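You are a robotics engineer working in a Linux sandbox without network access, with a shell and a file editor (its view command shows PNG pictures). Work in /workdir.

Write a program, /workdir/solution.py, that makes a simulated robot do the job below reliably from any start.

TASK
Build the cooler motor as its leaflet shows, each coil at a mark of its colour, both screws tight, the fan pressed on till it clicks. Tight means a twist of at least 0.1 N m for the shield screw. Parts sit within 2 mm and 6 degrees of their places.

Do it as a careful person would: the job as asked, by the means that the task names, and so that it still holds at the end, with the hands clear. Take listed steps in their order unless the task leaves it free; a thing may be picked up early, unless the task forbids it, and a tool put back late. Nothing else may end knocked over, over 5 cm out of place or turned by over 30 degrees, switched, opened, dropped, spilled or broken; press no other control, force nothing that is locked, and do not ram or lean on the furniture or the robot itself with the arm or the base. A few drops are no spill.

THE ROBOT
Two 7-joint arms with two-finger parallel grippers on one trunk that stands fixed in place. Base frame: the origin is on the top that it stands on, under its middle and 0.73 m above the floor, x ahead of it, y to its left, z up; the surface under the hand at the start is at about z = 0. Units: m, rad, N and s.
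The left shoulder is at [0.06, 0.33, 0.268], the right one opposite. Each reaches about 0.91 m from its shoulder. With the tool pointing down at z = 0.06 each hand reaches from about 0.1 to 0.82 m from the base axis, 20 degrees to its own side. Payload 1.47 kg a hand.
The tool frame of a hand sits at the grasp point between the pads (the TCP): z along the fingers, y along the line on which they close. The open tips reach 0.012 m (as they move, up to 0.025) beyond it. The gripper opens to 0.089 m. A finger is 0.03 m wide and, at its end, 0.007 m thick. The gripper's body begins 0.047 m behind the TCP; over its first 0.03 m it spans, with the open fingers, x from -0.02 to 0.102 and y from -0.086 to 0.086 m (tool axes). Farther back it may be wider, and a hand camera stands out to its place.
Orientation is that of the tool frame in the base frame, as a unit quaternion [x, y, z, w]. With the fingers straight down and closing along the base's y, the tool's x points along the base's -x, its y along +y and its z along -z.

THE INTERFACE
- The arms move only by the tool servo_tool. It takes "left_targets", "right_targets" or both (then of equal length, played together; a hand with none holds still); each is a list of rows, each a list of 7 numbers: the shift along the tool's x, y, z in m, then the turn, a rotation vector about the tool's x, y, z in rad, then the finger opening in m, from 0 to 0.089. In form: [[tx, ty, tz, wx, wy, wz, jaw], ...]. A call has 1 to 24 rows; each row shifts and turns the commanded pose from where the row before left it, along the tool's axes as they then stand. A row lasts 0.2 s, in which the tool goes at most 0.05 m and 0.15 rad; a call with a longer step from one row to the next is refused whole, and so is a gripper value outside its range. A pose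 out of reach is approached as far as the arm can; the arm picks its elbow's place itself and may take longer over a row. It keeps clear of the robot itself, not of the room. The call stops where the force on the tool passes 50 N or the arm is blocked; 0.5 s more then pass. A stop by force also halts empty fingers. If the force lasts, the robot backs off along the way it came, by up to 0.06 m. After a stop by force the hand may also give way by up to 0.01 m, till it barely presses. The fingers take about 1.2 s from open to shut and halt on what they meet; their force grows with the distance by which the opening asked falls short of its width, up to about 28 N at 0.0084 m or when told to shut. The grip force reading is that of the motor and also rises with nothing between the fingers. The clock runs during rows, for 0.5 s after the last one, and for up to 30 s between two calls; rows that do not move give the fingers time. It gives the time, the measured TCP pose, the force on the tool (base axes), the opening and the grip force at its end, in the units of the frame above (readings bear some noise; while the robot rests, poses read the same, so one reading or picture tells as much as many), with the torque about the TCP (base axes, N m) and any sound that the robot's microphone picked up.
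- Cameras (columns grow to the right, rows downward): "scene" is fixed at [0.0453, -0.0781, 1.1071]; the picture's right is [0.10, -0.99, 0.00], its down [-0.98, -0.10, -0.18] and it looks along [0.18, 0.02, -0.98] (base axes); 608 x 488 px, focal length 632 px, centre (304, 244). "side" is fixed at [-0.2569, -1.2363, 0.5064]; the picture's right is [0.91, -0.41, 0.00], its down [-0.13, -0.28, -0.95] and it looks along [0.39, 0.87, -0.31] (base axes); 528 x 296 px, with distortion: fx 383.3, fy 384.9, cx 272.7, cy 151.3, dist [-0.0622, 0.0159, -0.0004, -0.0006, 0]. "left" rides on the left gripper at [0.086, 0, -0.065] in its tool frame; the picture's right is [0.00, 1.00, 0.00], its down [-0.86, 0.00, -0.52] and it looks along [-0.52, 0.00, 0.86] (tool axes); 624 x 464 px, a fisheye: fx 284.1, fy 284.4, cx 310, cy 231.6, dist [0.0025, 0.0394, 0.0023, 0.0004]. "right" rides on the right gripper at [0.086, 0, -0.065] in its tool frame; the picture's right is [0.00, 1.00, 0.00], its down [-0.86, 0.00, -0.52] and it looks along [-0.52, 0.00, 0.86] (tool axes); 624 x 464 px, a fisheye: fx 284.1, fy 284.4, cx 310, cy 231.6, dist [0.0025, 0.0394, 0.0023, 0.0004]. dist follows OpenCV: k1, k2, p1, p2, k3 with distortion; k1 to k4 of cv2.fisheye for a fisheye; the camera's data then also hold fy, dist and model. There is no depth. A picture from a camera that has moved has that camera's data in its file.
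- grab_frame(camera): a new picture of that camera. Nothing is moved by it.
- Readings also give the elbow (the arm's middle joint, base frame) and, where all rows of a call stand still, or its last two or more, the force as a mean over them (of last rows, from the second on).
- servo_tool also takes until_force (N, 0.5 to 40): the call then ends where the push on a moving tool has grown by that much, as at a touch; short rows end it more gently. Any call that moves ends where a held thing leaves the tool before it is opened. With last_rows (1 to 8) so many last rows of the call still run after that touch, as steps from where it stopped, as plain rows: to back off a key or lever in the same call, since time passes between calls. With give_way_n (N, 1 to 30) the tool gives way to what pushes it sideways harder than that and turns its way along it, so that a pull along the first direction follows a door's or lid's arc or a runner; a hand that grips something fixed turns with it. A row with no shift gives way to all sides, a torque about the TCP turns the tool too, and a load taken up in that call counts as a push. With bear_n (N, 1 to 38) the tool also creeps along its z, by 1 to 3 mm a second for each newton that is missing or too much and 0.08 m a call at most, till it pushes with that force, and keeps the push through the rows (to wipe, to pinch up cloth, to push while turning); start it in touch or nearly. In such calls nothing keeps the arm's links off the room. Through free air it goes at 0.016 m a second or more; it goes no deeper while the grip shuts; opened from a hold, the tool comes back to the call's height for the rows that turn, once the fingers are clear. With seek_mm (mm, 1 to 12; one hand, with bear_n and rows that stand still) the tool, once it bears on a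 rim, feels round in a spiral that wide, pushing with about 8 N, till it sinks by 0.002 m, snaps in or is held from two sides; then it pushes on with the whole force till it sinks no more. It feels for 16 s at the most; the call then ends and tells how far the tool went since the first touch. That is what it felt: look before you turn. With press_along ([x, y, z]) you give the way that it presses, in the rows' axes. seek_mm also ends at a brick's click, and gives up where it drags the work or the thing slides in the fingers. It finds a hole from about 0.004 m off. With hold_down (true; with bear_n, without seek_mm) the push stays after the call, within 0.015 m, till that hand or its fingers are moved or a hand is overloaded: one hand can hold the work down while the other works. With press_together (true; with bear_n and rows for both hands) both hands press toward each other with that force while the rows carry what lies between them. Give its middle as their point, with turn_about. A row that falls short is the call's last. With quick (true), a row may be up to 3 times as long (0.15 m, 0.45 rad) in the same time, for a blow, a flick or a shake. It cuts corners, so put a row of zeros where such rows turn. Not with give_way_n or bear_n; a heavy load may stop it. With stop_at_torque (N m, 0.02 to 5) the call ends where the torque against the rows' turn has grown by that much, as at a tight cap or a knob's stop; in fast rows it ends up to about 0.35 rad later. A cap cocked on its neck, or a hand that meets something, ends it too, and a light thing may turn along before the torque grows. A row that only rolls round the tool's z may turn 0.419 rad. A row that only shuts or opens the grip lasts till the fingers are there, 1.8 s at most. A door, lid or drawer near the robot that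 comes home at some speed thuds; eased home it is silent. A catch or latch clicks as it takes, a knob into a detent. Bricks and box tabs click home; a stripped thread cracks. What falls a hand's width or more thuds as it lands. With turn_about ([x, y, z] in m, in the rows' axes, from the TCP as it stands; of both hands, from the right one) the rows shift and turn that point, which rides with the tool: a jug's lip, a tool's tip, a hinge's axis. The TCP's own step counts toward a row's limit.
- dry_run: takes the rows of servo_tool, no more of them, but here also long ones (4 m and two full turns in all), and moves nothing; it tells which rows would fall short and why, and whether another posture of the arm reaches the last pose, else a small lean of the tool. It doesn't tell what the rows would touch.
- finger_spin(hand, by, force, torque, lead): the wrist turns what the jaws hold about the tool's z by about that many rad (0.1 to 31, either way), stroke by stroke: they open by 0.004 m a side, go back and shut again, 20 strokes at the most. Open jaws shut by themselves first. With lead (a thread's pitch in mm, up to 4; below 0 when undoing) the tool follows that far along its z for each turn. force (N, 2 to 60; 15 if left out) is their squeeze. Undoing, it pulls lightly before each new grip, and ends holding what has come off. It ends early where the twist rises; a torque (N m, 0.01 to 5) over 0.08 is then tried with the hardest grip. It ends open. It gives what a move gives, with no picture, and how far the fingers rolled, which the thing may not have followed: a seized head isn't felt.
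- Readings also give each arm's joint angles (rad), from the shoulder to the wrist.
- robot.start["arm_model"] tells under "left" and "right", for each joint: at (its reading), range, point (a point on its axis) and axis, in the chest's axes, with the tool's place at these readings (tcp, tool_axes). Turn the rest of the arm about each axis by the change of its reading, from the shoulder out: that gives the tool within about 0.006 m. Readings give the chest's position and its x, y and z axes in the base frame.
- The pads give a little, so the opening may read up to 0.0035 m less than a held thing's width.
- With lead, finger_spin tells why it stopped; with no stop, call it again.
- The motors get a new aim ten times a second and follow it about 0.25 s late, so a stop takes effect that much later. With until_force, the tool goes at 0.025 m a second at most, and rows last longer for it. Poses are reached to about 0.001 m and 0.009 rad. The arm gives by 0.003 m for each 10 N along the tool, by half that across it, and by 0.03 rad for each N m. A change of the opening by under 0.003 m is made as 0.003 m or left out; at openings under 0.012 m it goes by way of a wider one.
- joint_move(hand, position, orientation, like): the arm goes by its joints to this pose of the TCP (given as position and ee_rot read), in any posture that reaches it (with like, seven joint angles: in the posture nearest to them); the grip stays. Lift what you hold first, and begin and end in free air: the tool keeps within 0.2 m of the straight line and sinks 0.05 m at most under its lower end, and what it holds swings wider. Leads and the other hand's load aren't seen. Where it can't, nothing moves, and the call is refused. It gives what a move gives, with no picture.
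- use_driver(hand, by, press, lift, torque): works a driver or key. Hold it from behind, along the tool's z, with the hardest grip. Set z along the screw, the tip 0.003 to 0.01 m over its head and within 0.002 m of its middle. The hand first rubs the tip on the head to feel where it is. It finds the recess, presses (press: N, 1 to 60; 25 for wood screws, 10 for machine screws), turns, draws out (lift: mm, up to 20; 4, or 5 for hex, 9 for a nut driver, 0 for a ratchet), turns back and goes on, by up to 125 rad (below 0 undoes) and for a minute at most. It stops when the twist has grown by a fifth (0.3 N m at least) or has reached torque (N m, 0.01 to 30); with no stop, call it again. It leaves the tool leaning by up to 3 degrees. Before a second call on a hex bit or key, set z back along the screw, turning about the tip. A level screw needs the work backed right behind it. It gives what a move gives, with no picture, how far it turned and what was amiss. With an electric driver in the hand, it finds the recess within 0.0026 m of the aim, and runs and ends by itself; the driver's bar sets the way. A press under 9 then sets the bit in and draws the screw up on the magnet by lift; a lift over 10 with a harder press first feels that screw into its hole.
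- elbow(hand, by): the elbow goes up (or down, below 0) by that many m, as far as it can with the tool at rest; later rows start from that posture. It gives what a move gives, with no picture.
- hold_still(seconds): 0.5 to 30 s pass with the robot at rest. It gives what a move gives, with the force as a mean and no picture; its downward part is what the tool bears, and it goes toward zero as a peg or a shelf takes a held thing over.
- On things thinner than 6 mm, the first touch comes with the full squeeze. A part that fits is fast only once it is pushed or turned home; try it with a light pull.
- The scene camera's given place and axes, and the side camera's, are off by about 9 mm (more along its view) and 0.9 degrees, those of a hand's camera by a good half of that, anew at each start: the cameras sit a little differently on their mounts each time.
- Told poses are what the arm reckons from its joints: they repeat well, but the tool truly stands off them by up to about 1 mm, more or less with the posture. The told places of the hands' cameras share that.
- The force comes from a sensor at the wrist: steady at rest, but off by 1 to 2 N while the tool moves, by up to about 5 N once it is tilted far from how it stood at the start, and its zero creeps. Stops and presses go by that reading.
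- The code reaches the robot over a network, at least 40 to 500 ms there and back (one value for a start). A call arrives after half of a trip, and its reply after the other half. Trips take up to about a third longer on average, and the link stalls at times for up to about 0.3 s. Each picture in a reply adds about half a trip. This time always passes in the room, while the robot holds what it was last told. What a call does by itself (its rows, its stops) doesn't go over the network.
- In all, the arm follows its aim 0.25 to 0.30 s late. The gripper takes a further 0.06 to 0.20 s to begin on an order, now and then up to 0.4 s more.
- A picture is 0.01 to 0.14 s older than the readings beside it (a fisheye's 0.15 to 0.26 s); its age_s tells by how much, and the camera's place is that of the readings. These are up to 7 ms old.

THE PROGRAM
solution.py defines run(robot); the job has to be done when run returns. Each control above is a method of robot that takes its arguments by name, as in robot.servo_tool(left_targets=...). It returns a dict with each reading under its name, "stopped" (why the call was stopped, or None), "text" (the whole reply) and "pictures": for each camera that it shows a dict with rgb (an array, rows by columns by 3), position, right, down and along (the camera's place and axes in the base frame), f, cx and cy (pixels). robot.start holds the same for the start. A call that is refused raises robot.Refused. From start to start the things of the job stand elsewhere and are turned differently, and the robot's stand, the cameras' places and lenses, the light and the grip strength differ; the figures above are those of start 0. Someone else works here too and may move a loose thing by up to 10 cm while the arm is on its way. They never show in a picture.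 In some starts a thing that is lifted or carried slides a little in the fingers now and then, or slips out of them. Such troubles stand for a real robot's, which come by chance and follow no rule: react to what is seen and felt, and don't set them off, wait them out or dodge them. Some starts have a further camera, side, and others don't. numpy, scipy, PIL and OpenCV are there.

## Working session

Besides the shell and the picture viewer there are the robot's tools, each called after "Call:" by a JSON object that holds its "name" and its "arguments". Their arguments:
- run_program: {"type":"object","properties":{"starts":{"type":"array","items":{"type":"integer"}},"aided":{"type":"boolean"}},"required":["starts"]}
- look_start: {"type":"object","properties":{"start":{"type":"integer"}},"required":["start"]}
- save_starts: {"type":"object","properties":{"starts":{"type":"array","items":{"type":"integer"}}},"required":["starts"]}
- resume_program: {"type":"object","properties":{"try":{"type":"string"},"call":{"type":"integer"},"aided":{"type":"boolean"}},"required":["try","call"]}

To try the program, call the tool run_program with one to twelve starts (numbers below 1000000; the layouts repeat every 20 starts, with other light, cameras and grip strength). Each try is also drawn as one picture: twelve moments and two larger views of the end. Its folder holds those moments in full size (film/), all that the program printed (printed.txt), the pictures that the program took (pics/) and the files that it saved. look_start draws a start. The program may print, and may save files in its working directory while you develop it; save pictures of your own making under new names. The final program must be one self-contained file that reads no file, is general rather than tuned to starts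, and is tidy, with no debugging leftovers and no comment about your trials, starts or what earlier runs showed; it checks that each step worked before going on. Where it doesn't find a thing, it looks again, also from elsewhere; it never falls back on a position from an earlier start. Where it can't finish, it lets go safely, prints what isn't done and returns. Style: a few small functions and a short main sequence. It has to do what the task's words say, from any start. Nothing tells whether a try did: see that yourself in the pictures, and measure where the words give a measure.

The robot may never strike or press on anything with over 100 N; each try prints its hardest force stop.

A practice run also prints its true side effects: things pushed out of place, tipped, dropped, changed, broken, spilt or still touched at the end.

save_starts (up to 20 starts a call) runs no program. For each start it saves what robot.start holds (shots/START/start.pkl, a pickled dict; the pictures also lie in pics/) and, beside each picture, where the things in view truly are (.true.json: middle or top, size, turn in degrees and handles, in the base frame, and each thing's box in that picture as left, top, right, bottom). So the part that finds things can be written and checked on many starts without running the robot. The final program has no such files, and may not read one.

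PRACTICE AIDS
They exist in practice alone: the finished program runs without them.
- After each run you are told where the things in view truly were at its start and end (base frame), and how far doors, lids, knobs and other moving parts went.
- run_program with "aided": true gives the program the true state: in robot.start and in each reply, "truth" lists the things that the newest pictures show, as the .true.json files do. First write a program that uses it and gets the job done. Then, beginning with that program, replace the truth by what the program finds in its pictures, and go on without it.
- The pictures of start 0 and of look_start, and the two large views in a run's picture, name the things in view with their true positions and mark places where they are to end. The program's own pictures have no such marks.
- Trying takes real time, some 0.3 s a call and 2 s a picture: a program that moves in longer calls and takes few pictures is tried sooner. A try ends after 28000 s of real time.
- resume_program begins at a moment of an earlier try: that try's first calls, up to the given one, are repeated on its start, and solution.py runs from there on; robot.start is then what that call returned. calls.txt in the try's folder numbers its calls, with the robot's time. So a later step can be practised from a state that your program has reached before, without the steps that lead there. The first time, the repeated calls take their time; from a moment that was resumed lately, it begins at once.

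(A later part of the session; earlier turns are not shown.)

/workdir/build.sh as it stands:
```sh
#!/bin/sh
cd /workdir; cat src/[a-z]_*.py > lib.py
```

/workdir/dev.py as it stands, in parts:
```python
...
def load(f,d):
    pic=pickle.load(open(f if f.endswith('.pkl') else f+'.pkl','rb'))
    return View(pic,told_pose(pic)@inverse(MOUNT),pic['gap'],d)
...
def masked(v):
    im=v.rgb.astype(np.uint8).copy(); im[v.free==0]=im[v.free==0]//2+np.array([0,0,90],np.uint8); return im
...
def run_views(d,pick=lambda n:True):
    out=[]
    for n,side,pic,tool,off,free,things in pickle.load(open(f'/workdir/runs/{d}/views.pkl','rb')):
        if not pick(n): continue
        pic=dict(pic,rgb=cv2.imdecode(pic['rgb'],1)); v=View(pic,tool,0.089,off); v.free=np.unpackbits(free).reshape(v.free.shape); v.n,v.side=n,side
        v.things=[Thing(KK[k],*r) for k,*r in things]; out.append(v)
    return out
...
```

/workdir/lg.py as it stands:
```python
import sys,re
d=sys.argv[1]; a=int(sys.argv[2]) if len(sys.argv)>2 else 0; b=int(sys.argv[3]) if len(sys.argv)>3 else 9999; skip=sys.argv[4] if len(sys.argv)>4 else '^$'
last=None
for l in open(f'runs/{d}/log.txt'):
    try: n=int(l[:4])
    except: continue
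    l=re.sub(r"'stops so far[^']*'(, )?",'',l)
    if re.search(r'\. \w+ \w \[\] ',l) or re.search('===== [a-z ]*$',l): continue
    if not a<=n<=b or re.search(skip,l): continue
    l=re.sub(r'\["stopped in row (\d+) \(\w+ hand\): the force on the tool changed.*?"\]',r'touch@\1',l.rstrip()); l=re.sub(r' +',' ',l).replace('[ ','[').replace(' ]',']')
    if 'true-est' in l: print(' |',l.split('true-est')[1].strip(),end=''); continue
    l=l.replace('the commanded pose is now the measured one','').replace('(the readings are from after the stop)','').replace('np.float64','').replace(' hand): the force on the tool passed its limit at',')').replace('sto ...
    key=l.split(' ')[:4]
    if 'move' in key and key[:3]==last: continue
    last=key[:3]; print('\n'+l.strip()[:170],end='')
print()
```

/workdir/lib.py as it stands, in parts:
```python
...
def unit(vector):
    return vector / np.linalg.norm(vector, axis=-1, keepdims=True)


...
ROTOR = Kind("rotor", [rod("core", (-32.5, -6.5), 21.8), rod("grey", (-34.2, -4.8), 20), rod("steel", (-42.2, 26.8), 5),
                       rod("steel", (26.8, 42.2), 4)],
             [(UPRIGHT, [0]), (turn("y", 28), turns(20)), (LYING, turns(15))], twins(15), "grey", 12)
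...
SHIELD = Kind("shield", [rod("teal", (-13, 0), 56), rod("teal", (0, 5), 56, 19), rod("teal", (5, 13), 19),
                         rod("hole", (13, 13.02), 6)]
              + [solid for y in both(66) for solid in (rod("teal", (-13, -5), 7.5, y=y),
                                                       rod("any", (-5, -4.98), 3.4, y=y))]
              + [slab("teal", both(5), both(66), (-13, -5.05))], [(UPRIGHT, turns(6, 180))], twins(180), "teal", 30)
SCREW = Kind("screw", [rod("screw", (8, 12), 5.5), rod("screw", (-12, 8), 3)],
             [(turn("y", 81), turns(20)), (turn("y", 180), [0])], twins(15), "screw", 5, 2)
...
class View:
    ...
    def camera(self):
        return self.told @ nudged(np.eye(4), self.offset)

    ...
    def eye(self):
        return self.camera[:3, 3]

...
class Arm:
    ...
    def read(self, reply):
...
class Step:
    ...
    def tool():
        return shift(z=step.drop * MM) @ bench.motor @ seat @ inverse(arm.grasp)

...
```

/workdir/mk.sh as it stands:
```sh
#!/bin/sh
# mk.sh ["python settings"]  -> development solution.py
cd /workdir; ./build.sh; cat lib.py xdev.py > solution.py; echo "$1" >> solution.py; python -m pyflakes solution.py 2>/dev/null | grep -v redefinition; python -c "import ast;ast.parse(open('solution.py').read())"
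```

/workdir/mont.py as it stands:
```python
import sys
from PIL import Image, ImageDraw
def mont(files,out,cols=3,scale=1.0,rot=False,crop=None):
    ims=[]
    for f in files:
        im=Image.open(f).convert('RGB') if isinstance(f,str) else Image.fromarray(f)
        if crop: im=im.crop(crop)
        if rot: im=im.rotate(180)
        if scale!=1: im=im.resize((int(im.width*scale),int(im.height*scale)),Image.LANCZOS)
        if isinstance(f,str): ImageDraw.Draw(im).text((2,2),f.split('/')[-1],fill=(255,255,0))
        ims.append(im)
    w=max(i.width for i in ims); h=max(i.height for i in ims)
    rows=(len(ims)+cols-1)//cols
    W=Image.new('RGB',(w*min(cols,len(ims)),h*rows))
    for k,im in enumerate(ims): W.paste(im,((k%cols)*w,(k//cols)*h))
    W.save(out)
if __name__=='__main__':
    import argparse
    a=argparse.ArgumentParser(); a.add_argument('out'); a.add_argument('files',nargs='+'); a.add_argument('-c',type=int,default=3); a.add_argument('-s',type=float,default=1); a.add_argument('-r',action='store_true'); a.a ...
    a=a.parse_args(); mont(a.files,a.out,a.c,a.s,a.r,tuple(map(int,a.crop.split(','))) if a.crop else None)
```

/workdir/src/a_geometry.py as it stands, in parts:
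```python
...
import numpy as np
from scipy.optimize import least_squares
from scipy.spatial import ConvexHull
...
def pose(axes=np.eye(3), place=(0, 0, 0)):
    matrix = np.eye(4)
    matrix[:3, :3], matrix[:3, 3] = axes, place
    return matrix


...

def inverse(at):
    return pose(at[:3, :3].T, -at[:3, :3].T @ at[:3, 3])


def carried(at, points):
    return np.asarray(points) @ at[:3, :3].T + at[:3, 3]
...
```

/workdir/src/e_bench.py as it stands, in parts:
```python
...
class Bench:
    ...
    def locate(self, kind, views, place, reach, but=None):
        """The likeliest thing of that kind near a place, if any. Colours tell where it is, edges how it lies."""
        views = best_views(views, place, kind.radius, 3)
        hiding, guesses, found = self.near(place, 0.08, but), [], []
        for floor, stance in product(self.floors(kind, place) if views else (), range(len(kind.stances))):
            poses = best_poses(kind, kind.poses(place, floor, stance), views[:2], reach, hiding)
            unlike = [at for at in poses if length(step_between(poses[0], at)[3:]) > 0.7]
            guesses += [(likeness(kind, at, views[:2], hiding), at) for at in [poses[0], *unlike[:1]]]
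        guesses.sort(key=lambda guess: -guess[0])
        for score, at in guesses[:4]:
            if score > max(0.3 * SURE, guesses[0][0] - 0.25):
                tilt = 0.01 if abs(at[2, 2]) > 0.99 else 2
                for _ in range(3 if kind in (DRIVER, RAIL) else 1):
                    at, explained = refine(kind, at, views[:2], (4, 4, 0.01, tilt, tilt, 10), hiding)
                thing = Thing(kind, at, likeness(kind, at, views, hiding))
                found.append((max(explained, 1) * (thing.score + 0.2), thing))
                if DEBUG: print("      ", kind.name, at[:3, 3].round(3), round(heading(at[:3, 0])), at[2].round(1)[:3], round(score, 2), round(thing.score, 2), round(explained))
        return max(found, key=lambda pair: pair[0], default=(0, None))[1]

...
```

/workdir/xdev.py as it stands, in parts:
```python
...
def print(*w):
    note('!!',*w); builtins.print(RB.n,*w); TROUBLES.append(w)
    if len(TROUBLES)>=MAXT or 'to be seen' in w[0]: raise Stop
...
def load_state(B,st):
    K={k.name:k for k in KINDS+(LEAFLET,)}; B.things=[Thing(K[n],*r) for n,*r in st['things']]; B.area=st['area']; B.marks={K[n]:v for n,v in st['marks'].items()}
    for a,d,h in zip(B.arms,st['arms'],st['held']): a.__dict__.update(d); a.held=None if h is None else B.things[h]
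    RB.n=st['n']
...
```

```bash
cd /workdir; python lg.py 030_start0 420 600 | cut -c1-190 | head -110
```

```text
420 ===== job 11 t 0 real 0 cpu 1
421 move rotor 0.8 ('right', 0.0)
425 confirm rotor 0.81 [0.3 0.5 0. -0. -0. 7.2] | [1.3 -0.7 -0.2] yaw -80.0 0 tilt 0
428 confirm rotor 0.79 [0.2 0.4 0. -0. -0. 3.8] | [1.1 -1.1 -0.2] yaw -80.0 3 tilt 0
431 gap 9.6 10.0
434 track housing [0.53 0.53] [-1.2 0.3 0.2 -0. -0. -0.1] 0.0
434 held rotor [-0.1 -0.1 -0.2 0.2 -0.1 -0.8] | [0.6 -0.5 -0.3] yaw -38.0 46 tilt 0
437 track housing [0.56 0.56] [0.1 0.4 0.3 -0. 0. -0.1] 0.0
437 held rotor [-0. 0.2 0.9 0.6 -0. -0.9] | [0.7 0.6 0.7] yaw -39.0 46 tilt 1
440 . servo_tool r touch@24 [0. 0. -2.8]
440 left 20.8 [0.3 0.]
441 . servo_tool r touch@2 [-0.3 0. -3.]
441 left 20.8 [0.2 0.]
442 . servo_tool r ['the right tool went since the first touch: [-0.0011, 0.0009, -0.0222]', 'row 8 (right hand): sank; '] [-0.6 -0.4 -1.7]
442 seek row 8 (right hand): sank;  [-0.6 1.2 -1.1]
443 left -1.2 [-0.3 1.4]
449 . servo_tool r touch@12 [0.2 0. 0.5]
449 proud 0.3
450 ===== job 12 t 1112.2 real 126 cpu 11
451 move spacer 5.1 ('right', (3.0))
454 confirm spacer 0.67 [-1.4 0.4 0. -0. 0. 5.2] | [0.8 -0.3 0.5] yaw -79.0 -49 tilt 0
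457 confirm spacer 0.49 [0.2 -0.1 -0. 0. 0. -2.6] | [0.5 -0.3 0.5] yaw -79.0 -51 tilt 0
460 gap 15.9 16.0
463 track housing [0.63 0.63] [-0. 0.1 0.6 -0. 0. 0.1] 0.0
463 held spacer [-0. -0.3 0.6 -0.1 0. 0.3] | [0.9 -0.1 -0.2] yaw 18.0 45 tilt 0
466 track housing [0.63 0.63] [0.2 0.1 1. -0. 0. 0.] 0.0
466 held spacer [-0. 0.1 0.3 0. 0. -0.4] | [1. 0.5 1.] yaw 18.0 46 tilt 0
470 . servo_tool r touch@21 [-0.3 0.2 0.2]
470 left -0.7 [0.2 -0.5]
476 . servo_tool r touch@12 [-0.4 -0.3 0.3]
476 proud 1.4
477 . servo_tool r touch@7 [-0.3 0.1 0.1]
477 proud 1.3
478 ===== job 13 t 1177.2 real 256 cpu 18
479 move bearing 5.0 ('right', (3.0))
482 confirm bearing 0.72 [-0.7 -0.8 0. -0. -0. 1.4] | [0.7 -0.4 -0.] yaw -90.0 0 tilt 0
485 confirm bearing 0.76 [0.2 0.1 -0. -0. -0. -6.2] | [0.6 -0.5 -0.] yaw -90.0 -6 tilt 0
488 gap 25.5 26.000000000000004
491 track housing [0.59 0.59] [-0.5 -0.5 0.5 -0. 0. 0.] 0.0
491 held bearing [-0. -0.1 0.5 -0.1 0. -0.7] | [1.1 0. -0.1] yaw -39.0 46 tilt 0
494 track housing [0.58 0.58] [0.3 0.3 1. -0. -0. -0.] 0.0
494 held bearing [-0. -0.1 0.1 -0. 0. -0.3] | [0.8 0.7 0.1] yaw -39.0 46 tilt 0
498 . servo_tool r touch@13 [-0.4 0.1 0.1]
498 left -0.4 [0.3 -0.]
504 . servo_tool r touch@10 [-0.1 0.2 -0.3]
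504 proud 1.5
505 . servo_tool r touch@6 [-0.1 0.4 -0.2]
505 proud 1.5
506 ===== job 14 t 1234.2 real 373 cpu 24
507 move shield 0.6 ('right', 0.0)
510 confirm shield 0.85 [1.3 0.1 0. 0. -0. -0.] | [-0.8 -0.2 0.] yaw -10.0 80 tilt 0
513 confirm shield 0.86 [-0.5 0.1 -0. -0. -0. -0.3] | [-0.3 -0.4 0.] yaw -10.0 80 tilt 0
516 gap 37.5 38.0
519 track housing [0.42 0.42] [0.1 -0.7 0.3 -0. -0. -0.1] 0.0
519 held shield [-0.5 0.1 0.2 0.2 -0. 0.2] | [0.3 -0.4 0.1] yaw -89.0 0 tilt 0
522 track housing [0.54 0.54] [-0.1 0.8 -0.6 -0. 0. 0.4] 0.0
522 held shield [-0.2 -0.3 0.3 -0.3 -0. 0.] | [0.7 0.2 -0.] yaw -89.0 0 tilt 1
526 . servo_tool r touch@22 [-0.2 -0.5 -0.7]
526 left -0.6 [0.2 0.4]
532 . servo_tool r touch@11 [-0.1 0.1 -0.3]
532 proud 1.2
533 . servo_tool r touch@5 [-0.3 0.1 0.1]
533 proud 1.2
536 track shield [0.89 0.89] [0.2 1.2 -0.3 0. -0. 0.4] 0.0 | [0.4 0.1 0.1] yaw -89.0 1 tilt 0
536 ===== job 15 t 1301.5 real 497 cpu 36
536 move screw 5.1 ('right', 2.5)
540 confirm screw 0.49 [-0.9 -1.7 -0. -1.4 -0.1 -1.3] | [0.2 0.4 -0.8] yaw 94.0 96 tilt 81
543 confirm screw 0.57 [-0.1 0.1 -0. -4.9 -1. -1.1] | [0.4 0.3 -0.8] yaw 94.0 97 tilt 81
546 gap 10.5 11.0
549 track shield [0.8 0.8] [0.5 -0.5 0.6 -0. -0. 0.5] 0.0 | [0.3 -1. 0.3] yaw -89.0 1 tilt 0
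549 held screw [0. -0.7 0.4 -0.3 0. 2.3] | [0.6 -1.2 -1.1] yaw 93.0 89 tilt 7
552 track shield [0.67 0.67] [-0. 1.5 2.2 -0. 0. -0.] 0.0 | [-0.3 -0.5 0.3] yaw -89.0 1 tilt 0
552 held screw [-0. -0.1 0.2 -0.3 -0. 2.2] | [1.3 -0.6 -0.8] yaw 95.0 90 tilt 6
557 left -1.4 [2.3 1.8]
563 proud -5.6
564 !! the screw stands -5.6 mm off its seat; trying again
574 screw screw 10 [(0.359, 0.008, 0.57)]
574 move screw 5.2 ('right', 2.5)
578 confirm screw 0.64 [-0.9 -1.4 0. -3.2 0.3 3.4] | [0.8 -0.3 -0.8] yaw 138.0 -98 tilt 81
581 confirm screw 0.7 [1.1 0.4 -0. -1.1 0.2 -5.5] | [-0.3 -0.7 -0.8] yaw 138.0 -103 tilt 81
584 gap 10.5 11.0
587 track shield [0.69 0.73] [-4.2 -4.2 0.2 -0. 0. 3.8] 2.5 | [-0.2 -3. 0.3] yaw -88.0 1 tilt 0
587 held screw [-0. -1.1 -0.5 -0. -0. 0.2] | [0.5 -1.4 -0.8] yaw -88.0 76 tilt 1
588 !! the right hand was held up; trying again
590 track shield [0.62 0.6] [-4.5 -5.2 0.1 -0. -0. 3.8] 9.0 | [3.9 1.2 0.3] yaw -88.0 5 tilt 0
590 held screw [-0. -0. -0.2 0. -0. 0.5] | [0.4 -2.1 -1.3] yaw -99.0 65 tilt 1
591 . servo_tool r ['right hand out of reach, approached as far as the arm can: row 9 (row 9: the arm is stretched; short by 0.014 m and 0.0 rad)'] [0.5 0.6 -0.1]
591 !! the right hand was held up; trying again
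592 . servo_tool r ['right hand out of reach, approached as far as the arm can: row 2 (row 2: the arm is stretched; short by 0.018 m and 0.0 rad)'] [0.2 0.9 -0.7]
592 !! the right arm finds no way; trying again
592 !! the right arm finds no way; trying again
```

View /workdir/runs/030_start0/snap0.jpg

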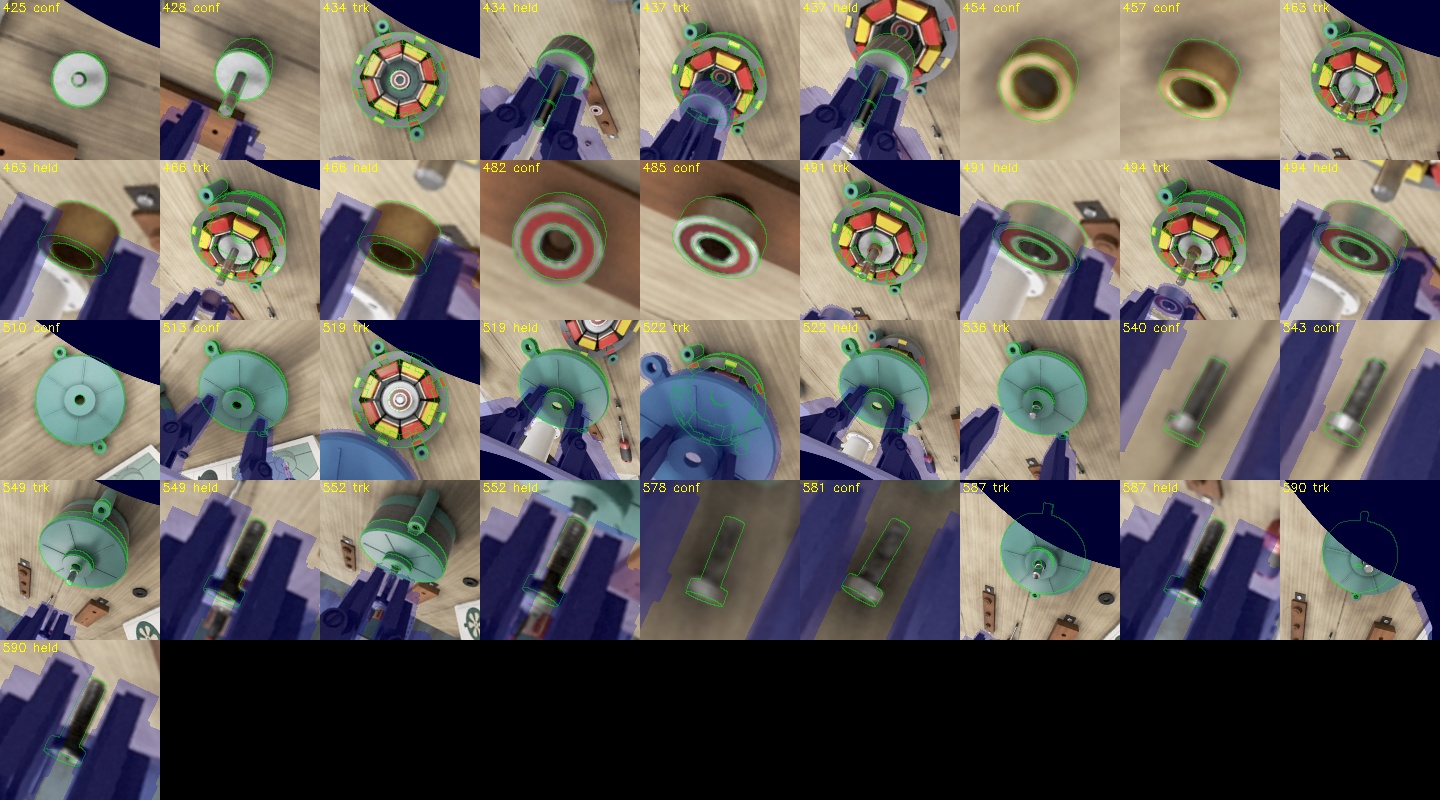

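```bash
cd /workdir; cat > t51.py <<'E'
from dev import *
V=run_views('030_start0',lambda n:n in (549,552,587,590))
for v in V:
    s=next(t for t in v.things if t.kind is SHIELD); print(v.n,v.tool[:3,3],v.tool[:3,2],v.tool[:3,0],'eye',v.eye,'shield',s.place,unit(s.place-v.eye)@v.camera[:3,2],[t.place for t in v.things if t.kind is SCREW])
cv2.imwrite('v/a.jpg',np.hstack([masked(v) for v in (V[0],V[2])])[...,::-1])
E
python t51.py; sed -n '583,594p' runs/030_start0/calls.txt
```

```text
549 [ 0.3528 -0.0789  0.1549] [ 0.0065 -0.5162 -0.8565] [-0.0169  0.8563 -0.5162] eye [0.352  0.0295 0.1661] shield [ 0.3527 -0.089   0.0547] 0.9638340357749561 [array([ 0.3531, -0.0999,  0.132 ]), array([ 0.3946, -0.4524,  0.0048])]
552 [0.3518 0.0018 0.1377] [ 0.0087 -0.5176 -0.8556] [-0.0622  0.8537 -0.5171] eye [0.347  0.11   0.1487] shield [ 0.3533 -0.0895  0.0547] 0.9985794308303134 [array([ 0.3519, -0.0201,  0.1146]), array([ 0.3946, -0.4524,  0.0048])]
587 [ 0.3334 -0.1412  0.154 ] [-0.1197 -0.5042 -0.8553] [ 0.2018  0.8311 -0.5182] eye [ 0.36   -0.0361  0.165 ] shield [ 0.3532 -0.088   0.0547] 0.7980285739851092 [array([ 0.3946, -0.4524,  0.0048]), array([ 0.329 , -0.1624,  0.131 ])]
590 [ 0.2945 -0.1582  0.1514] [-0.2188 -0.4695 -0.8554] [ 0.3537  0.7789 -0.5179] eye [ 0.3407 -0.0602  0.1624] shield [ 0.3491 -0.0922  0.0547] 0.648715090875246 [array([ 0.3946, -0.4524,  0.0048]), array([ 0.285 , -0.1771,  0.1294])]
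583 1407.1 s servo_tool
584 1408.7 s servo_tool
585 1411.0 s servo_tool
586 1416.6 s joint_move
587 1416.9 s grab_frame
588 1420.3 s servo_tool
589 1422.8 s joint_move
590 1423.1 s grab_frame
591 1426.8 s servo_tool
592 1428.3 s servo_tool
```

View /workdir/v/a.jpg

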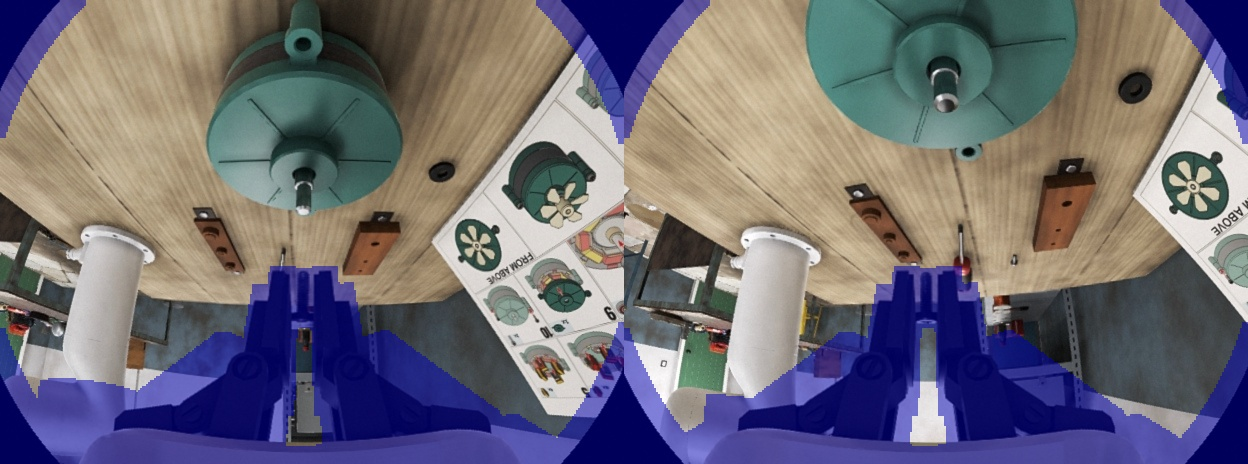

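```bash
cd /workdir; python - <<'E'
import pickle,numpy as np
for s in pickle.load(open('runs/030_start0/states.pkl','rb')):
    h=[t for t in s['things'] if t[0]=='housing'][0][1]; print(s['done'],s['n'],np.abs(h[:3,:3]@h[:3,:3].T-np.eye(3)).max())
p='src/a_geometry.py'; s=open(p).read()
s=s.replace('''def inverse(at):
    return pose(at[:3, :3].T, -at[:3, :3].T @ at[:3, 3])


''','').replace('''from scipy.optimize''','''from numpy.linalg import inv as inverse
from scipy.optimize''')
open(p,'w').write(s)
p='src/e_bench.py'; s=open(p).read()
s=s.replace('''tilt = 0.01 if abs(at[2, 2]) > 0.99 else 2''','''tilt = 2 if kind is ROTOR and at[2, 2] < 0.99 else 0.01  # it may lean on something''')
open(p,'w').write(s)
p='xdev.py'; s=open(p).read()
s=s.replace('''    for a,d,h in zip(B.arms,st['arms']''','''    for t in B.things: t.at=pose(Rotation.from_matrix(t.at[:3,:3]).as_matrix(),t.at[:3,3])
    for a,d,h in zip(B.arms,st['arms']''')
open(p,'w').write(s)
E
sed -n '534,537p' runs/030_start0/calls.txt; ./mk.sh "STOP=99; MAXT=5; RESUME=('030_start0',15)"
```

```text
11 420 1.7855848002401586e-06
12 450 1.607035923312239e-05
13 478 0.0001446426154763092
14 506 0.0013025368464638643
15 536 0.011783971045394637
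534 1300.1 s servo_tool
535 1301.5 s servo_tool
536 1301.8 s grab_frame
537 1304.8 s servo_tool
```

Call:
{"name": "resume_program", "arguments": {"try": "030_start0", "call": 536, "aided": true}}

```text
start 0: the program ran to its end; ended at 2117 s after 241 calls; force stops 0; side effects: none; picture: runs/031_start0/film.png
truly, at the start (base frame, m): blued spring washer middle [0.24, -0.272, 0.015], turned -90.0 degrees; sealed motor bearing middle [0.24, -0.327, 0.018], turned -90.0 degrees; red pole coil middle [0.259, 0.05, 0.02], turned -99.0 degrees; yellow pole coil middle [0.316, 0.023, 0.02], turned -43.0 degrees; red pole coil middle [0.092, 0.008, 0.02], turned -97.0 degrees; yellow pole coil middle [0.289, 0.103, 0.02], turned -35.0 degrees; red pole coil middle [0.155, 0.179, 0.02], turned -37.0 degrees; yellow pole coil middle [0.307, 0.202, 0.02], turned -12.0 degrees; red pole coil middle [0.163, 0.232, 0.02], turned 83.0 degrees; yellow pole coil middle [0.224, 0.175, 0.02], turned -178.0 degrees; cage rotor middle [0.527, -0.387, 0.042], turned -80.0 degrees; brass rotor spacer middle [0.171, -0.457, 0.005], turned -79.0 degrees; sealed motor bearing middle [0.24, -0.383, 0.018], turned -90.0 degrees; upper motor shield middle [0.435, 0.075, 0.013], turned -10.0 degrees; black water slinger middle [0.483, -0.156, 0.003], turned -38.0 degrees; shield screw middle [0.334, -0.278, 0.004], turned 94.0 degrees
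truly, at the end (base frame, m): sealed motor bearing middle [0.353, -0.09, 0.057], turned -39.0 degrees; yellow pole coil middle [0.379, -0.065, 0.03], turned 45.0 degrees; red pole coil middle [0.353, -0.126, 0.03], turned -91.0 degrees; yellow pole coil middle [0.328, -0.115, 0.03], turned -135.0 degrees; red pole coil middle [0.353, -0.055, 0.03], turned 90.0 degrees; yellow pole coil middle [0.378, -0.115, 0.03], turned -45.0 degrees; red pole coil middle [0.317, -0.09, 0.03], turned -180.0 degrees; cage rotor middle [0.353, -0.09, 0.049], turned -37.0 degrees; brass rotor spacer middle [0.353, -0.09, 0.049], turned 22.0 degrees; upper motor shield middle [0.353, -0.09, 0.055], turned -91.0 degrees; black water slinger middle [0.353, -0.09, 0.071], turned -67.0 degrees; shield screw middle [0.353, -0.024, 0.042], turned 64.0 degrees; shield screw middle [0.353, -0.156, 0.042], turned -80.0 degrees; cream cooling fan middle [0.353, -0.09, 0.087], turned 120.0 degrees; scrap tray middle [0.285, 0.64, 0.013], turned -90.0 degrees; red cross screwdriver middle [0.327, -0.434, 0.015], turned 74.0 degrees
777 The motor is built.
calls 777 t 2117.0 real 2156
```

```bash
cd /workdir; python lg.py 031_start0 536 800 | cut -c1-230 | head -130
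```

```text
536 ===== job 15 t 0 real 0 cpu 1
536 move screw 5.1 ('right', 2.5)
540 confirm screw 0.52 [-0.9 -0.9 -0. -0.2 -0.2 -0.3] | [0.2 -0.4 -0.8] yaw 94.0 98 tilt 81
543 confirm screw 0.58 [-0.3 -0.3 -0. -0. -0. -2.4] | [0.4 -0.1 -0.8] yaw 94.0 96 tilt 81
546 gap 10.8 11.0
549 track shield [0.8 0.8] [0.4 -1. 0.1 -0. 0. 0.4] 0.0 | [0.3 -1. 0.3] yaw -89.0 1 tilt 0
549 held screw [-0. -0.5 -0.8 -0.2 -0. 1.7] | [1. -1.7 -1.5] yaw 91.0 90 tilt 2
552 track shield [0.69 0.69] [-0.1 0.1 0.4 -0. -0. -0.] 0.0 | [-0.2 -0. 0.3] yaw -89.0 1 tilt 0
552 held screw [0. -0.2 2. -0.4 0. 3.] | [1.3 -0.9 0.7] yaw 93.0 89 tilt 1
556 . servo_tool r touch@19 [0.5 0.4 0.]
556 left 11.4 [1.6 0.8]
557 . servo_tool r touch@3 [0.5 0.3 0.1]
557 left 11.5 [1.7 0.9]
558 . servo_tool r ['the right tool went since the first touch: [-0.0008, -0.0007, -0.0142]', 'row 8 (right hand): sank; '] [0.6 1. 0.2]
558 seek row 8 (right hand): sank;  [0.8 0.2 -3.1]
559 . servo_tool r touch@1 [0.7 0.7 -0.6]
559 left -3.1 [0.8 0.1]
565 . servo_tool r touch@13 [-0.2 -0.1 0.1]
565 proud 0.3
566 ===== job 16 t 1370.1 real 135 cpu 6
567 move screw 5.1 ('right', 2.5)
570 confirm screw 0.45 [1.1 -1. 0. 1. 0.4 -1.2] | [0.3 -0.6 -0.8] yaw 149.0 89 tilt 81
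573 confirm screw 0.58 [-0.2 0.2 -0. -0. 0. -0.9] | [0.5 -0.8 -0.8] yaw 149.0 88 tilt 81
576 gap 10.5 11.0
579 track shield [0.85 0.85] [0.1 1.7 -0.1 0. -0. -1.] 0.0 | [1. -0.1 0.3] yaw -90.0 1 tilt 0
579 held screw [-0. -1.2 -0.5 -0. -0. -0.8] | [-0.9 0. 0.2] yaw -58.0 -73 tilt 0
582 track shield [0.8 0.8] [-0. 0.1 -0.2 0. -0. 0.] 0.0 | [0.9 -1.8 0.3] yaw -90.0 0 tilt 0
582 held screw [-0. -0.1 0.2 -0.1 -0. 0.] | [-1.1 0. -0.2] yaw -60.0 -75 tilt 1
586 . servo_tool r touch@18 [-1.2 -0.3 -0.3]
586 left 12.2 [0.8 -0.1]
587 . servo_tool r touch@3 [-1.4 -0.3 -0.2]
587 left 12.1 [0.7 -0.1]
588 . servo_tool r ['the right tool went since the first touch: [-0.0012, -0.0009, -0.0082]', 'row 8 (right hand): sank; '] [-1.1 -1.2 -0.4]
588 seek row 8 (right hand): sank;  [-0.4 -0.7 3.7]
589 . servo_tool r touch@3 [-1. -0.8 -0.6]
589 left 3.7 [-0.4 -0.6]
590 . servo_tool r ['the right tool went since the first touch: [0.0001, -0.001, -0.0058]', 'row 8 (right hand): sank; '] [-0.7 -0.5 -0.1]
590 seek row 8 (right hand): sank;  [0.9 -2.4 -2.9]
591 . servo_tool r touch@1 [-0.8 -0.6 -1.3]
591 left -2.8 [0.9 -2.4]
597 . servo_tool r touch@12 [0. 0.1 0.2]
597 proud 0.3
598 ===== job 17 t 1442.3 real 298 cpu 11
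599 move driver 4.9 ('right', 2.5)
602 confirm driver 0.66 [-0.1 -0.9 0. -2.1 -4.4 0.7]
605 confirm driver 0.69 [0.6 0.9 -0. 0. -0. -0.6]
608 gap 27.6 27.5
611 held driver [1.8 -0.5 -0.7 -0.6 0.1 0.1]
617 gap 29.1 32.0
624 . servo_tool l touch@24 [1. 0.4 0.3]
624 driver longer by -1.4
626 held driver [-2.4 -0.2 0. -0.1 -0.8 -0.] | [-2.7 -4.6 0.6] yaw -144.0 120 tilt 86
626 held driver [0. 0. 0. 0.1 0. -0.] | [-2.7 -4.6 0.6] yaw -144.0 120 tilt 86
626 held driver [-0.5 0.2 0. 0. 0. -0.] | [-2.3 -5. 0.6] yaw -144.0 120 tilt 86
629 track shield [0.88 0.88] [-0.5 -0.4 -0.1 -0. -0. -1.] 0.0 | [-0.1 -1.9 0.3] yaw -91.0 0 tilt 0
632 track shield [0.85 0.85] [-0.3 0.1 -2.8 0. 0. 0.1] 0.0 | [0.4 -1.5 0.3] yaw -91.0 -1 tilt 0
637 . servo_tool l touch@6 [1. 0. 0.2]
637 touched [353.4 -23.1 60.] [352.9 -22.3 47.9]
639 . use_driver l ['turned: 5.969'] [0.7 0. -1.2]
639 driven None
640 . use_driver l ['turned: 13.753'] [0.9 -0.1 -1.1]
640 driven None
641 . use_driver l ['turned: 15.935'] [1.1 -0.3 -1.2]
641 driven None
642 . use_driver l ['turned: 2.496', 'stopped: the twist has grown'] [0.8 -0.4 0.6]
642 driven the twist has grown
647 . servo_tool l touch@24 [1.1 -0.3 -0.1]
647 driver longer by -0.1
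649 held driver [-1.6 -0.4 0. 0.4 -1.8 0.] | [-0.1 -5.5 0.3] yaw -161.0 140 tilt 87
649 held driver [-0.1 0.1 0. 0.1 -0. 0.] | [-0. -5.5 0.3] yaw -161.0 140 tilt 87
649 held driver [0. 0.1 -0. 0.1 0.1 0.] | [0. -5.4 0.3] yaw -161.0 140 tilt 87
652 track shield [0.89 0.89] [0.9 0.3 -0.1 -0. -0. 0.] 0.0 | [0.7 -1.6 0.3] yaw -91.0 0 tilt 0
655 track shield [0.86 0.86] [-0.7 -0.2 -2.1 0. 0. -0.1] 0.0 | [-0.2 -1.9 0.3] yaw -91.0 0 tilt 0
660 . servo_tool l touch@12 [0.4 0. -0.1]
660 touched [352.4 -21.7 52.5] [353.1 -22.3 47.9]
666 . servo_tool l touch@24 [0.9 -0.3 0.3]
666 driver longer by -0.3
668 held driver [0.6 -0.1 0. -0.1 -0. -0.] | [-4.3 -0.5 -0.2] yaw 122.0 60 tilt 87
668 held driver [0. 0. 0. -0. 0. -0.] | [-4.2 -0.5 -0.2] yaw 122.0 60 tilt 87
668 held driver [0.2 -0.1 0. -0. 0. 0.] | [-4.2 -0.3 -0.2] yaw 122.0 60 tilt 87
671 track shield [0.87 0.87] [0.5 -0.2 -0.1 0. -0. 0.7] 0.0 | [0.5 -1.6 0.3] yaw -91.0 -1 tilt 0
674 track shield [0.82 0.82] [-0.3 0.2 -1.7 -0. -0. -0.4] 0.0 | [-0. -1.5 0.3] yaw -91.0 0 tilt 0
679 . servo_tool l touch@9 [1.1 -0.3 -0.3]
679 touched [352. -154.3 58.2] [352.5 -154.2 48.1]
681 . use_driver l ['turned: 8.098'] [1.5 -0.6 -0.5]
681 driven None
682 . use_driver l ['turned: 19.024'] [1. -0.1 -0.6]
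682 driven None
683 . use_driver l ['turned: 9.215', 'stopped: the twist has grown'] [1.4 -0.8 0.8]
683 driven the twist has grown
688 . servo_tool l touch@24 [1.3 -0.6 0.5]
688 driver longer by -0.1
690 held driver [-1.9 -0.1 0. -0.1 -1.3 0.] | [-1. 3.9 0.8] yaw 27.0 -20 tilt 87
690 held driver [-0.1 0. 0. 0. -0. 0.] | [-1. 3.9 0.8] yaw 27.0 -20 tilt 87
690 held driver [1.4 0.1 0. -0. 0.1 -0.] | [0.2 3.4 0.8] yaw 27.0 -20 tilt 87
693 track shield [0.88 0.88] [-0.2 -0.2 -0.1 0. 0. 0.2] 0.0 | [0.3 -1.7 0.3] yaw -91.0 0 tilt 0
696 track shield [0.81 0.81] [-0.4 0.2 -2. -0. -0. -0.7] 0.0 | [0.4 -1.5 0.3] yaw -91.0 0 tilt 0
701 . servo_tool l touch@14 [2. -1.2 0.4]
701 touched [351.8 -154.3 51.9] [351.4 -154.2 48.1]
705 held driver [-2. -0.2 0.8 0.1 0.1 -0.] | [3.4 -3.6 3.9] yaw -94.0 177 tilt 42
711 gap 27.3 27.5
716 held driver [0.2 -0.5 -1. 1.4 -0.5 -0.1] | [0.4 -1.6 2.9] yaw 74.0 -173 tilt 6
719 . servo_tool r touch@13 [0.1 0.4 -0.2]
721 ===== job 18 t 2001.0 real 1891 cpu 35
721 move slinger 1.6 ('right', 0.0)
724 confirm slinger 0.76 [0.8 -1.7 0. -0. 0. -5.5] | [0.3 0.1 -0.] yaw -38.0 45 tilt 0
727 confirm slinger 0.72 [0. 0.4 -0. 0. -0. -3.4] | [0.3 -0.4 -0.] yaw -38.0 42 tilt 0
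730 gap 25.5 26.000000000000004
733 track shield [0.89 0.89] [0.1 -1.3 -0.3 -0. -0. 0.5] 0.0 | [0.8 -1.8 0.3] yaw -91.0 -1 tilt 0
733 held slinger [-0. -0.6 -1.1 -0. 0. 1.] | [0.6 -1.3 -0.9] yaw -65.0 13 tilt 0
736 track shield [0.85 0.85] [-0.3 0. -0.9 -0. -0. -0.8] 0.0 | [0.7 -0.4 0.3] yaw -91.0 0 tilt 0
736 held slinger [-0. -0. 0.1 0.1 0. -0.8] | [1.1 -0.9 -1.1] yaw -64.0 16 tilt 0
739 . servo_tool r touch@24 [0.2 -0.3 0.]
739 left 0.3 [0.2 0.2]
745 . servo_tool r touch@12 [-0.2 -0.3 0.1]
745 proud 1.1
746 . servo_tool r touch@6 [-0.2 -0.4 0.2]
746 proud 1.1
747 ===== job 19 t 2055.1 real 1998 cpu 41
748 move fan 0.7 ('left', 0.0)
752 confirm fan 0.78 [-0.3 1.6 0. 0. 0. 1.1] | [0.3 -0.7 -0.] yaw 157.0 -22 tilt 0
755 confirm fan 0.65 [0.1 -0.1 -0. 0. 0. -0.4] | [0.2 -0.5 -0.] yaw 157.0 -23 tilt 0
758 gap 24.0 24.0
761 track shield [0.89 0.89] [1.2 1.5 -0.3 0. -0. 0.2] 0.0 | [0.9 -0.5 0.3] yaw -91.0 -1 tilt 0
761 held fan [-0.1 -0.2 0.3 -0.3 0. 1.6] | [0.2 -0.9 0.2] yaw 119.0 -62 tilt 0
764 track shield [0.86 0.86] [-0.4 -0.2 -1. 0. -0. -0.2] 0.0 | [-0.2 -2. 0.3] yaw -91.0 -1 tilt 0
764 held fan [0. -0. -0.1 -0.3 -0. -0.1] | [0.6 -0.5 0.3] yaw 120.0 -61 tilt 0
767 . servo_tool l touch@18 [1.8 -1. 1.]
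767 left 0.9 [-0.1 -0.7]
```

View /workdir/runs/031_start0/film.png

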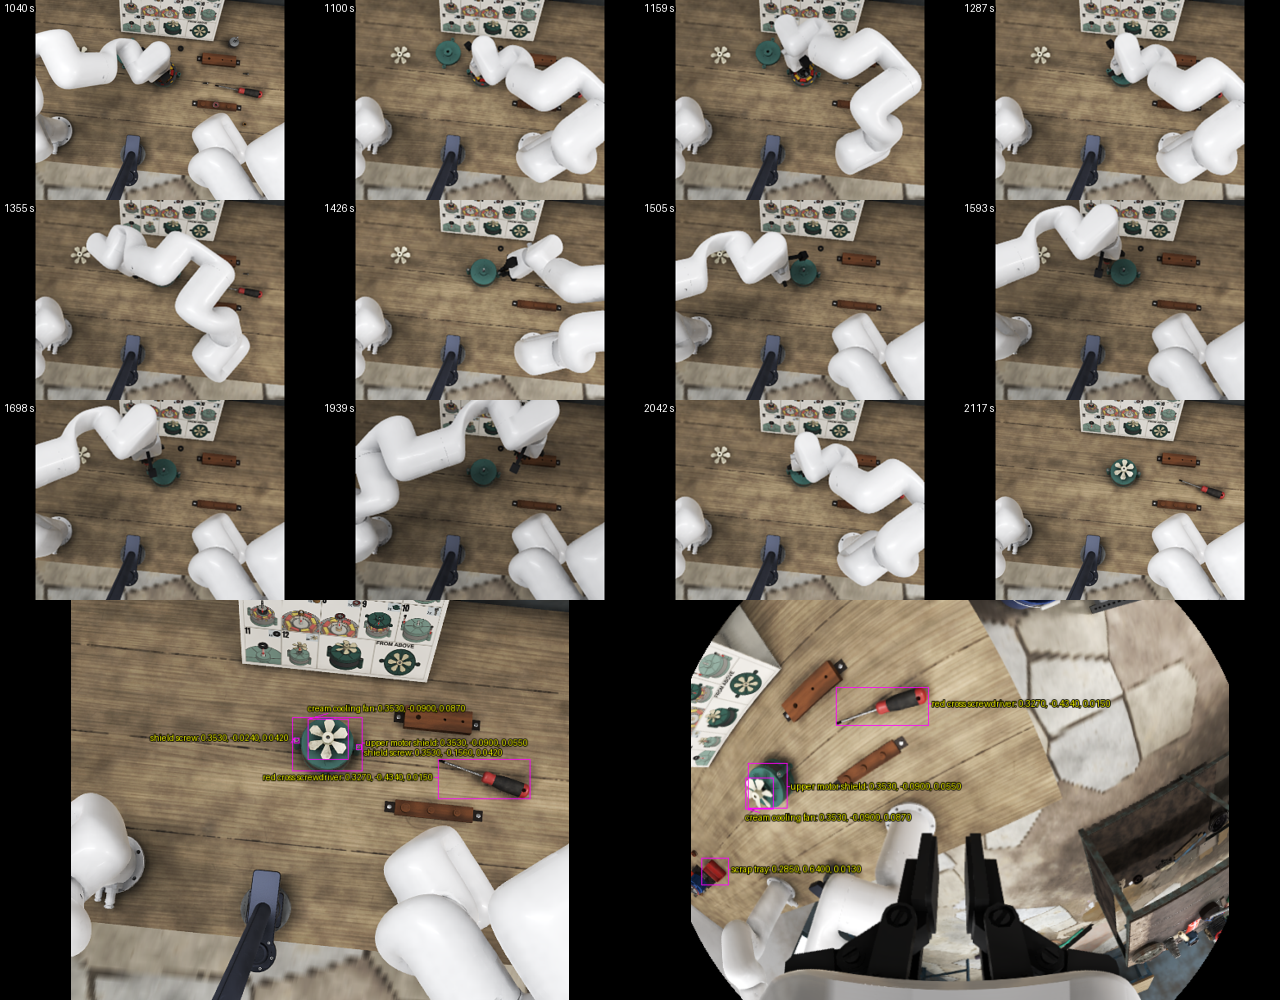

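```bash
cd /workdir; awk '$1>=767' runs/031_start0/log.txt | cut -c1-330 | head -20; grep -i -h "sound\|click\|heard" runs/03*/log.txt runs/029*/log.txt | cut -c1-200 | head; tail -12 runs/031_start0/calls.txt; ls runs/031_start0/ runs/031_start0/film | head -40
```

```text
 767    . servo_tool l ["stopped in row 18 (left hand): the force on the tool changed by as much as was asked; the commanded pose now lies on the row's line, as far along as t"] [ 1.8 -1.   1. ]
 767 left 0.9 [-0.1 -0.7]
 773    . servo_tool l ["stopped in row 12 (left hand): the force on the tool changed by as much as was asked; the commanded pose now lies on the row's line, as far along as t"] [ 1.2 -0.4  0.5]
 773 proud 2.0
 774    . servo_tool l ['heard: snap'] [-7.1 12.7 32.8]
 775 proud 0.8
 777 !! The motor is built.
 774    . servo_tool l ['heard: snap'] [-7.1 12.7 32.8]
766 2090.8 s servo_tool
767 2095.2 s servo_tool
768 2096.4 s servo_tool
769 2097.7 s servo_tool
770 2098.8 s servo_tool
771 2100.5 s servo_tool
772 2102.0 s servo_tool
773 2105.1 s servo_tool
774 2110.8 s servo_tool
775 2112.4 s servo_tool
776 2113.9 s servo_tool
777 2117.0 s joint_move
runs/031_start0/:
calls.txt
film
film.png
log.txt
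pics
printed.txt
snap0.jpg
solution.py
states.pkl
views.pkl

runs/031_start0/film:
00_1040s.png
01_1100s.png
02_1159s.png
03_1287s.png
04_1355s.png
05_1426s.png
06_1505s.png
07_1593s.png
08_1698s.png
09_1939s.png
10_2042s.png
11_2117s.png
```

```bash
cd /workdir; tail -32 top.txt | head -12 | cut -c1-120; python - <<'E'
import pickle
s=pickle.load(open('/workdir/shots/0/start.pkl','rb')); print([k for k in s.keys()])
E
```

```text
04:09:12 1207 5.31 15 166 15 166 15 172 15 164 15 15 149 153 15 153 15 154 
04:13:12 1982 8.74 15 253 15 259 15 259 15 255 15 15 249 248 15 250 15 239 
04:17:12 1943 3.27 15 254 15 249 15 252 15 238 15 15 241 253 15 243 15 244 
04:21:12 2036 2.16 15 257 15 258 15 271 15 265 15 15 256 260 15 255 15 254 
04:25:12 2078 1.79 15 269 15 270 15 281 15 258 15 15 290 248 15 241 15 254 
04:29:12 1440 1.15 15 270 15 258 15 15 273 257 15 260 
04:33:13 565 0.41 15 261 
04:37:13 355 0.01 
04:41:13 398 0.02 
04:45:13 522 1.86 224 
04:49:13 736 2.56 244 259 
04:53:13 346 1.34 
['stopped', 'text', 't', 'left_position', 'left_ee_rot', 'left_ft_force', 'left_moment', 'left_finger_gap', 'left_finger_force', 'left_joint angles', 'left_elbow', 'right_position', 'right_ee_rot', 'right_ft_force', 'right_moment', 'right_finger_gap', 'right_finger_force', 'right_joint angles', 'right_elbow', 'chest position', 'chest axes', 'pictures', 'arm_model']
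```

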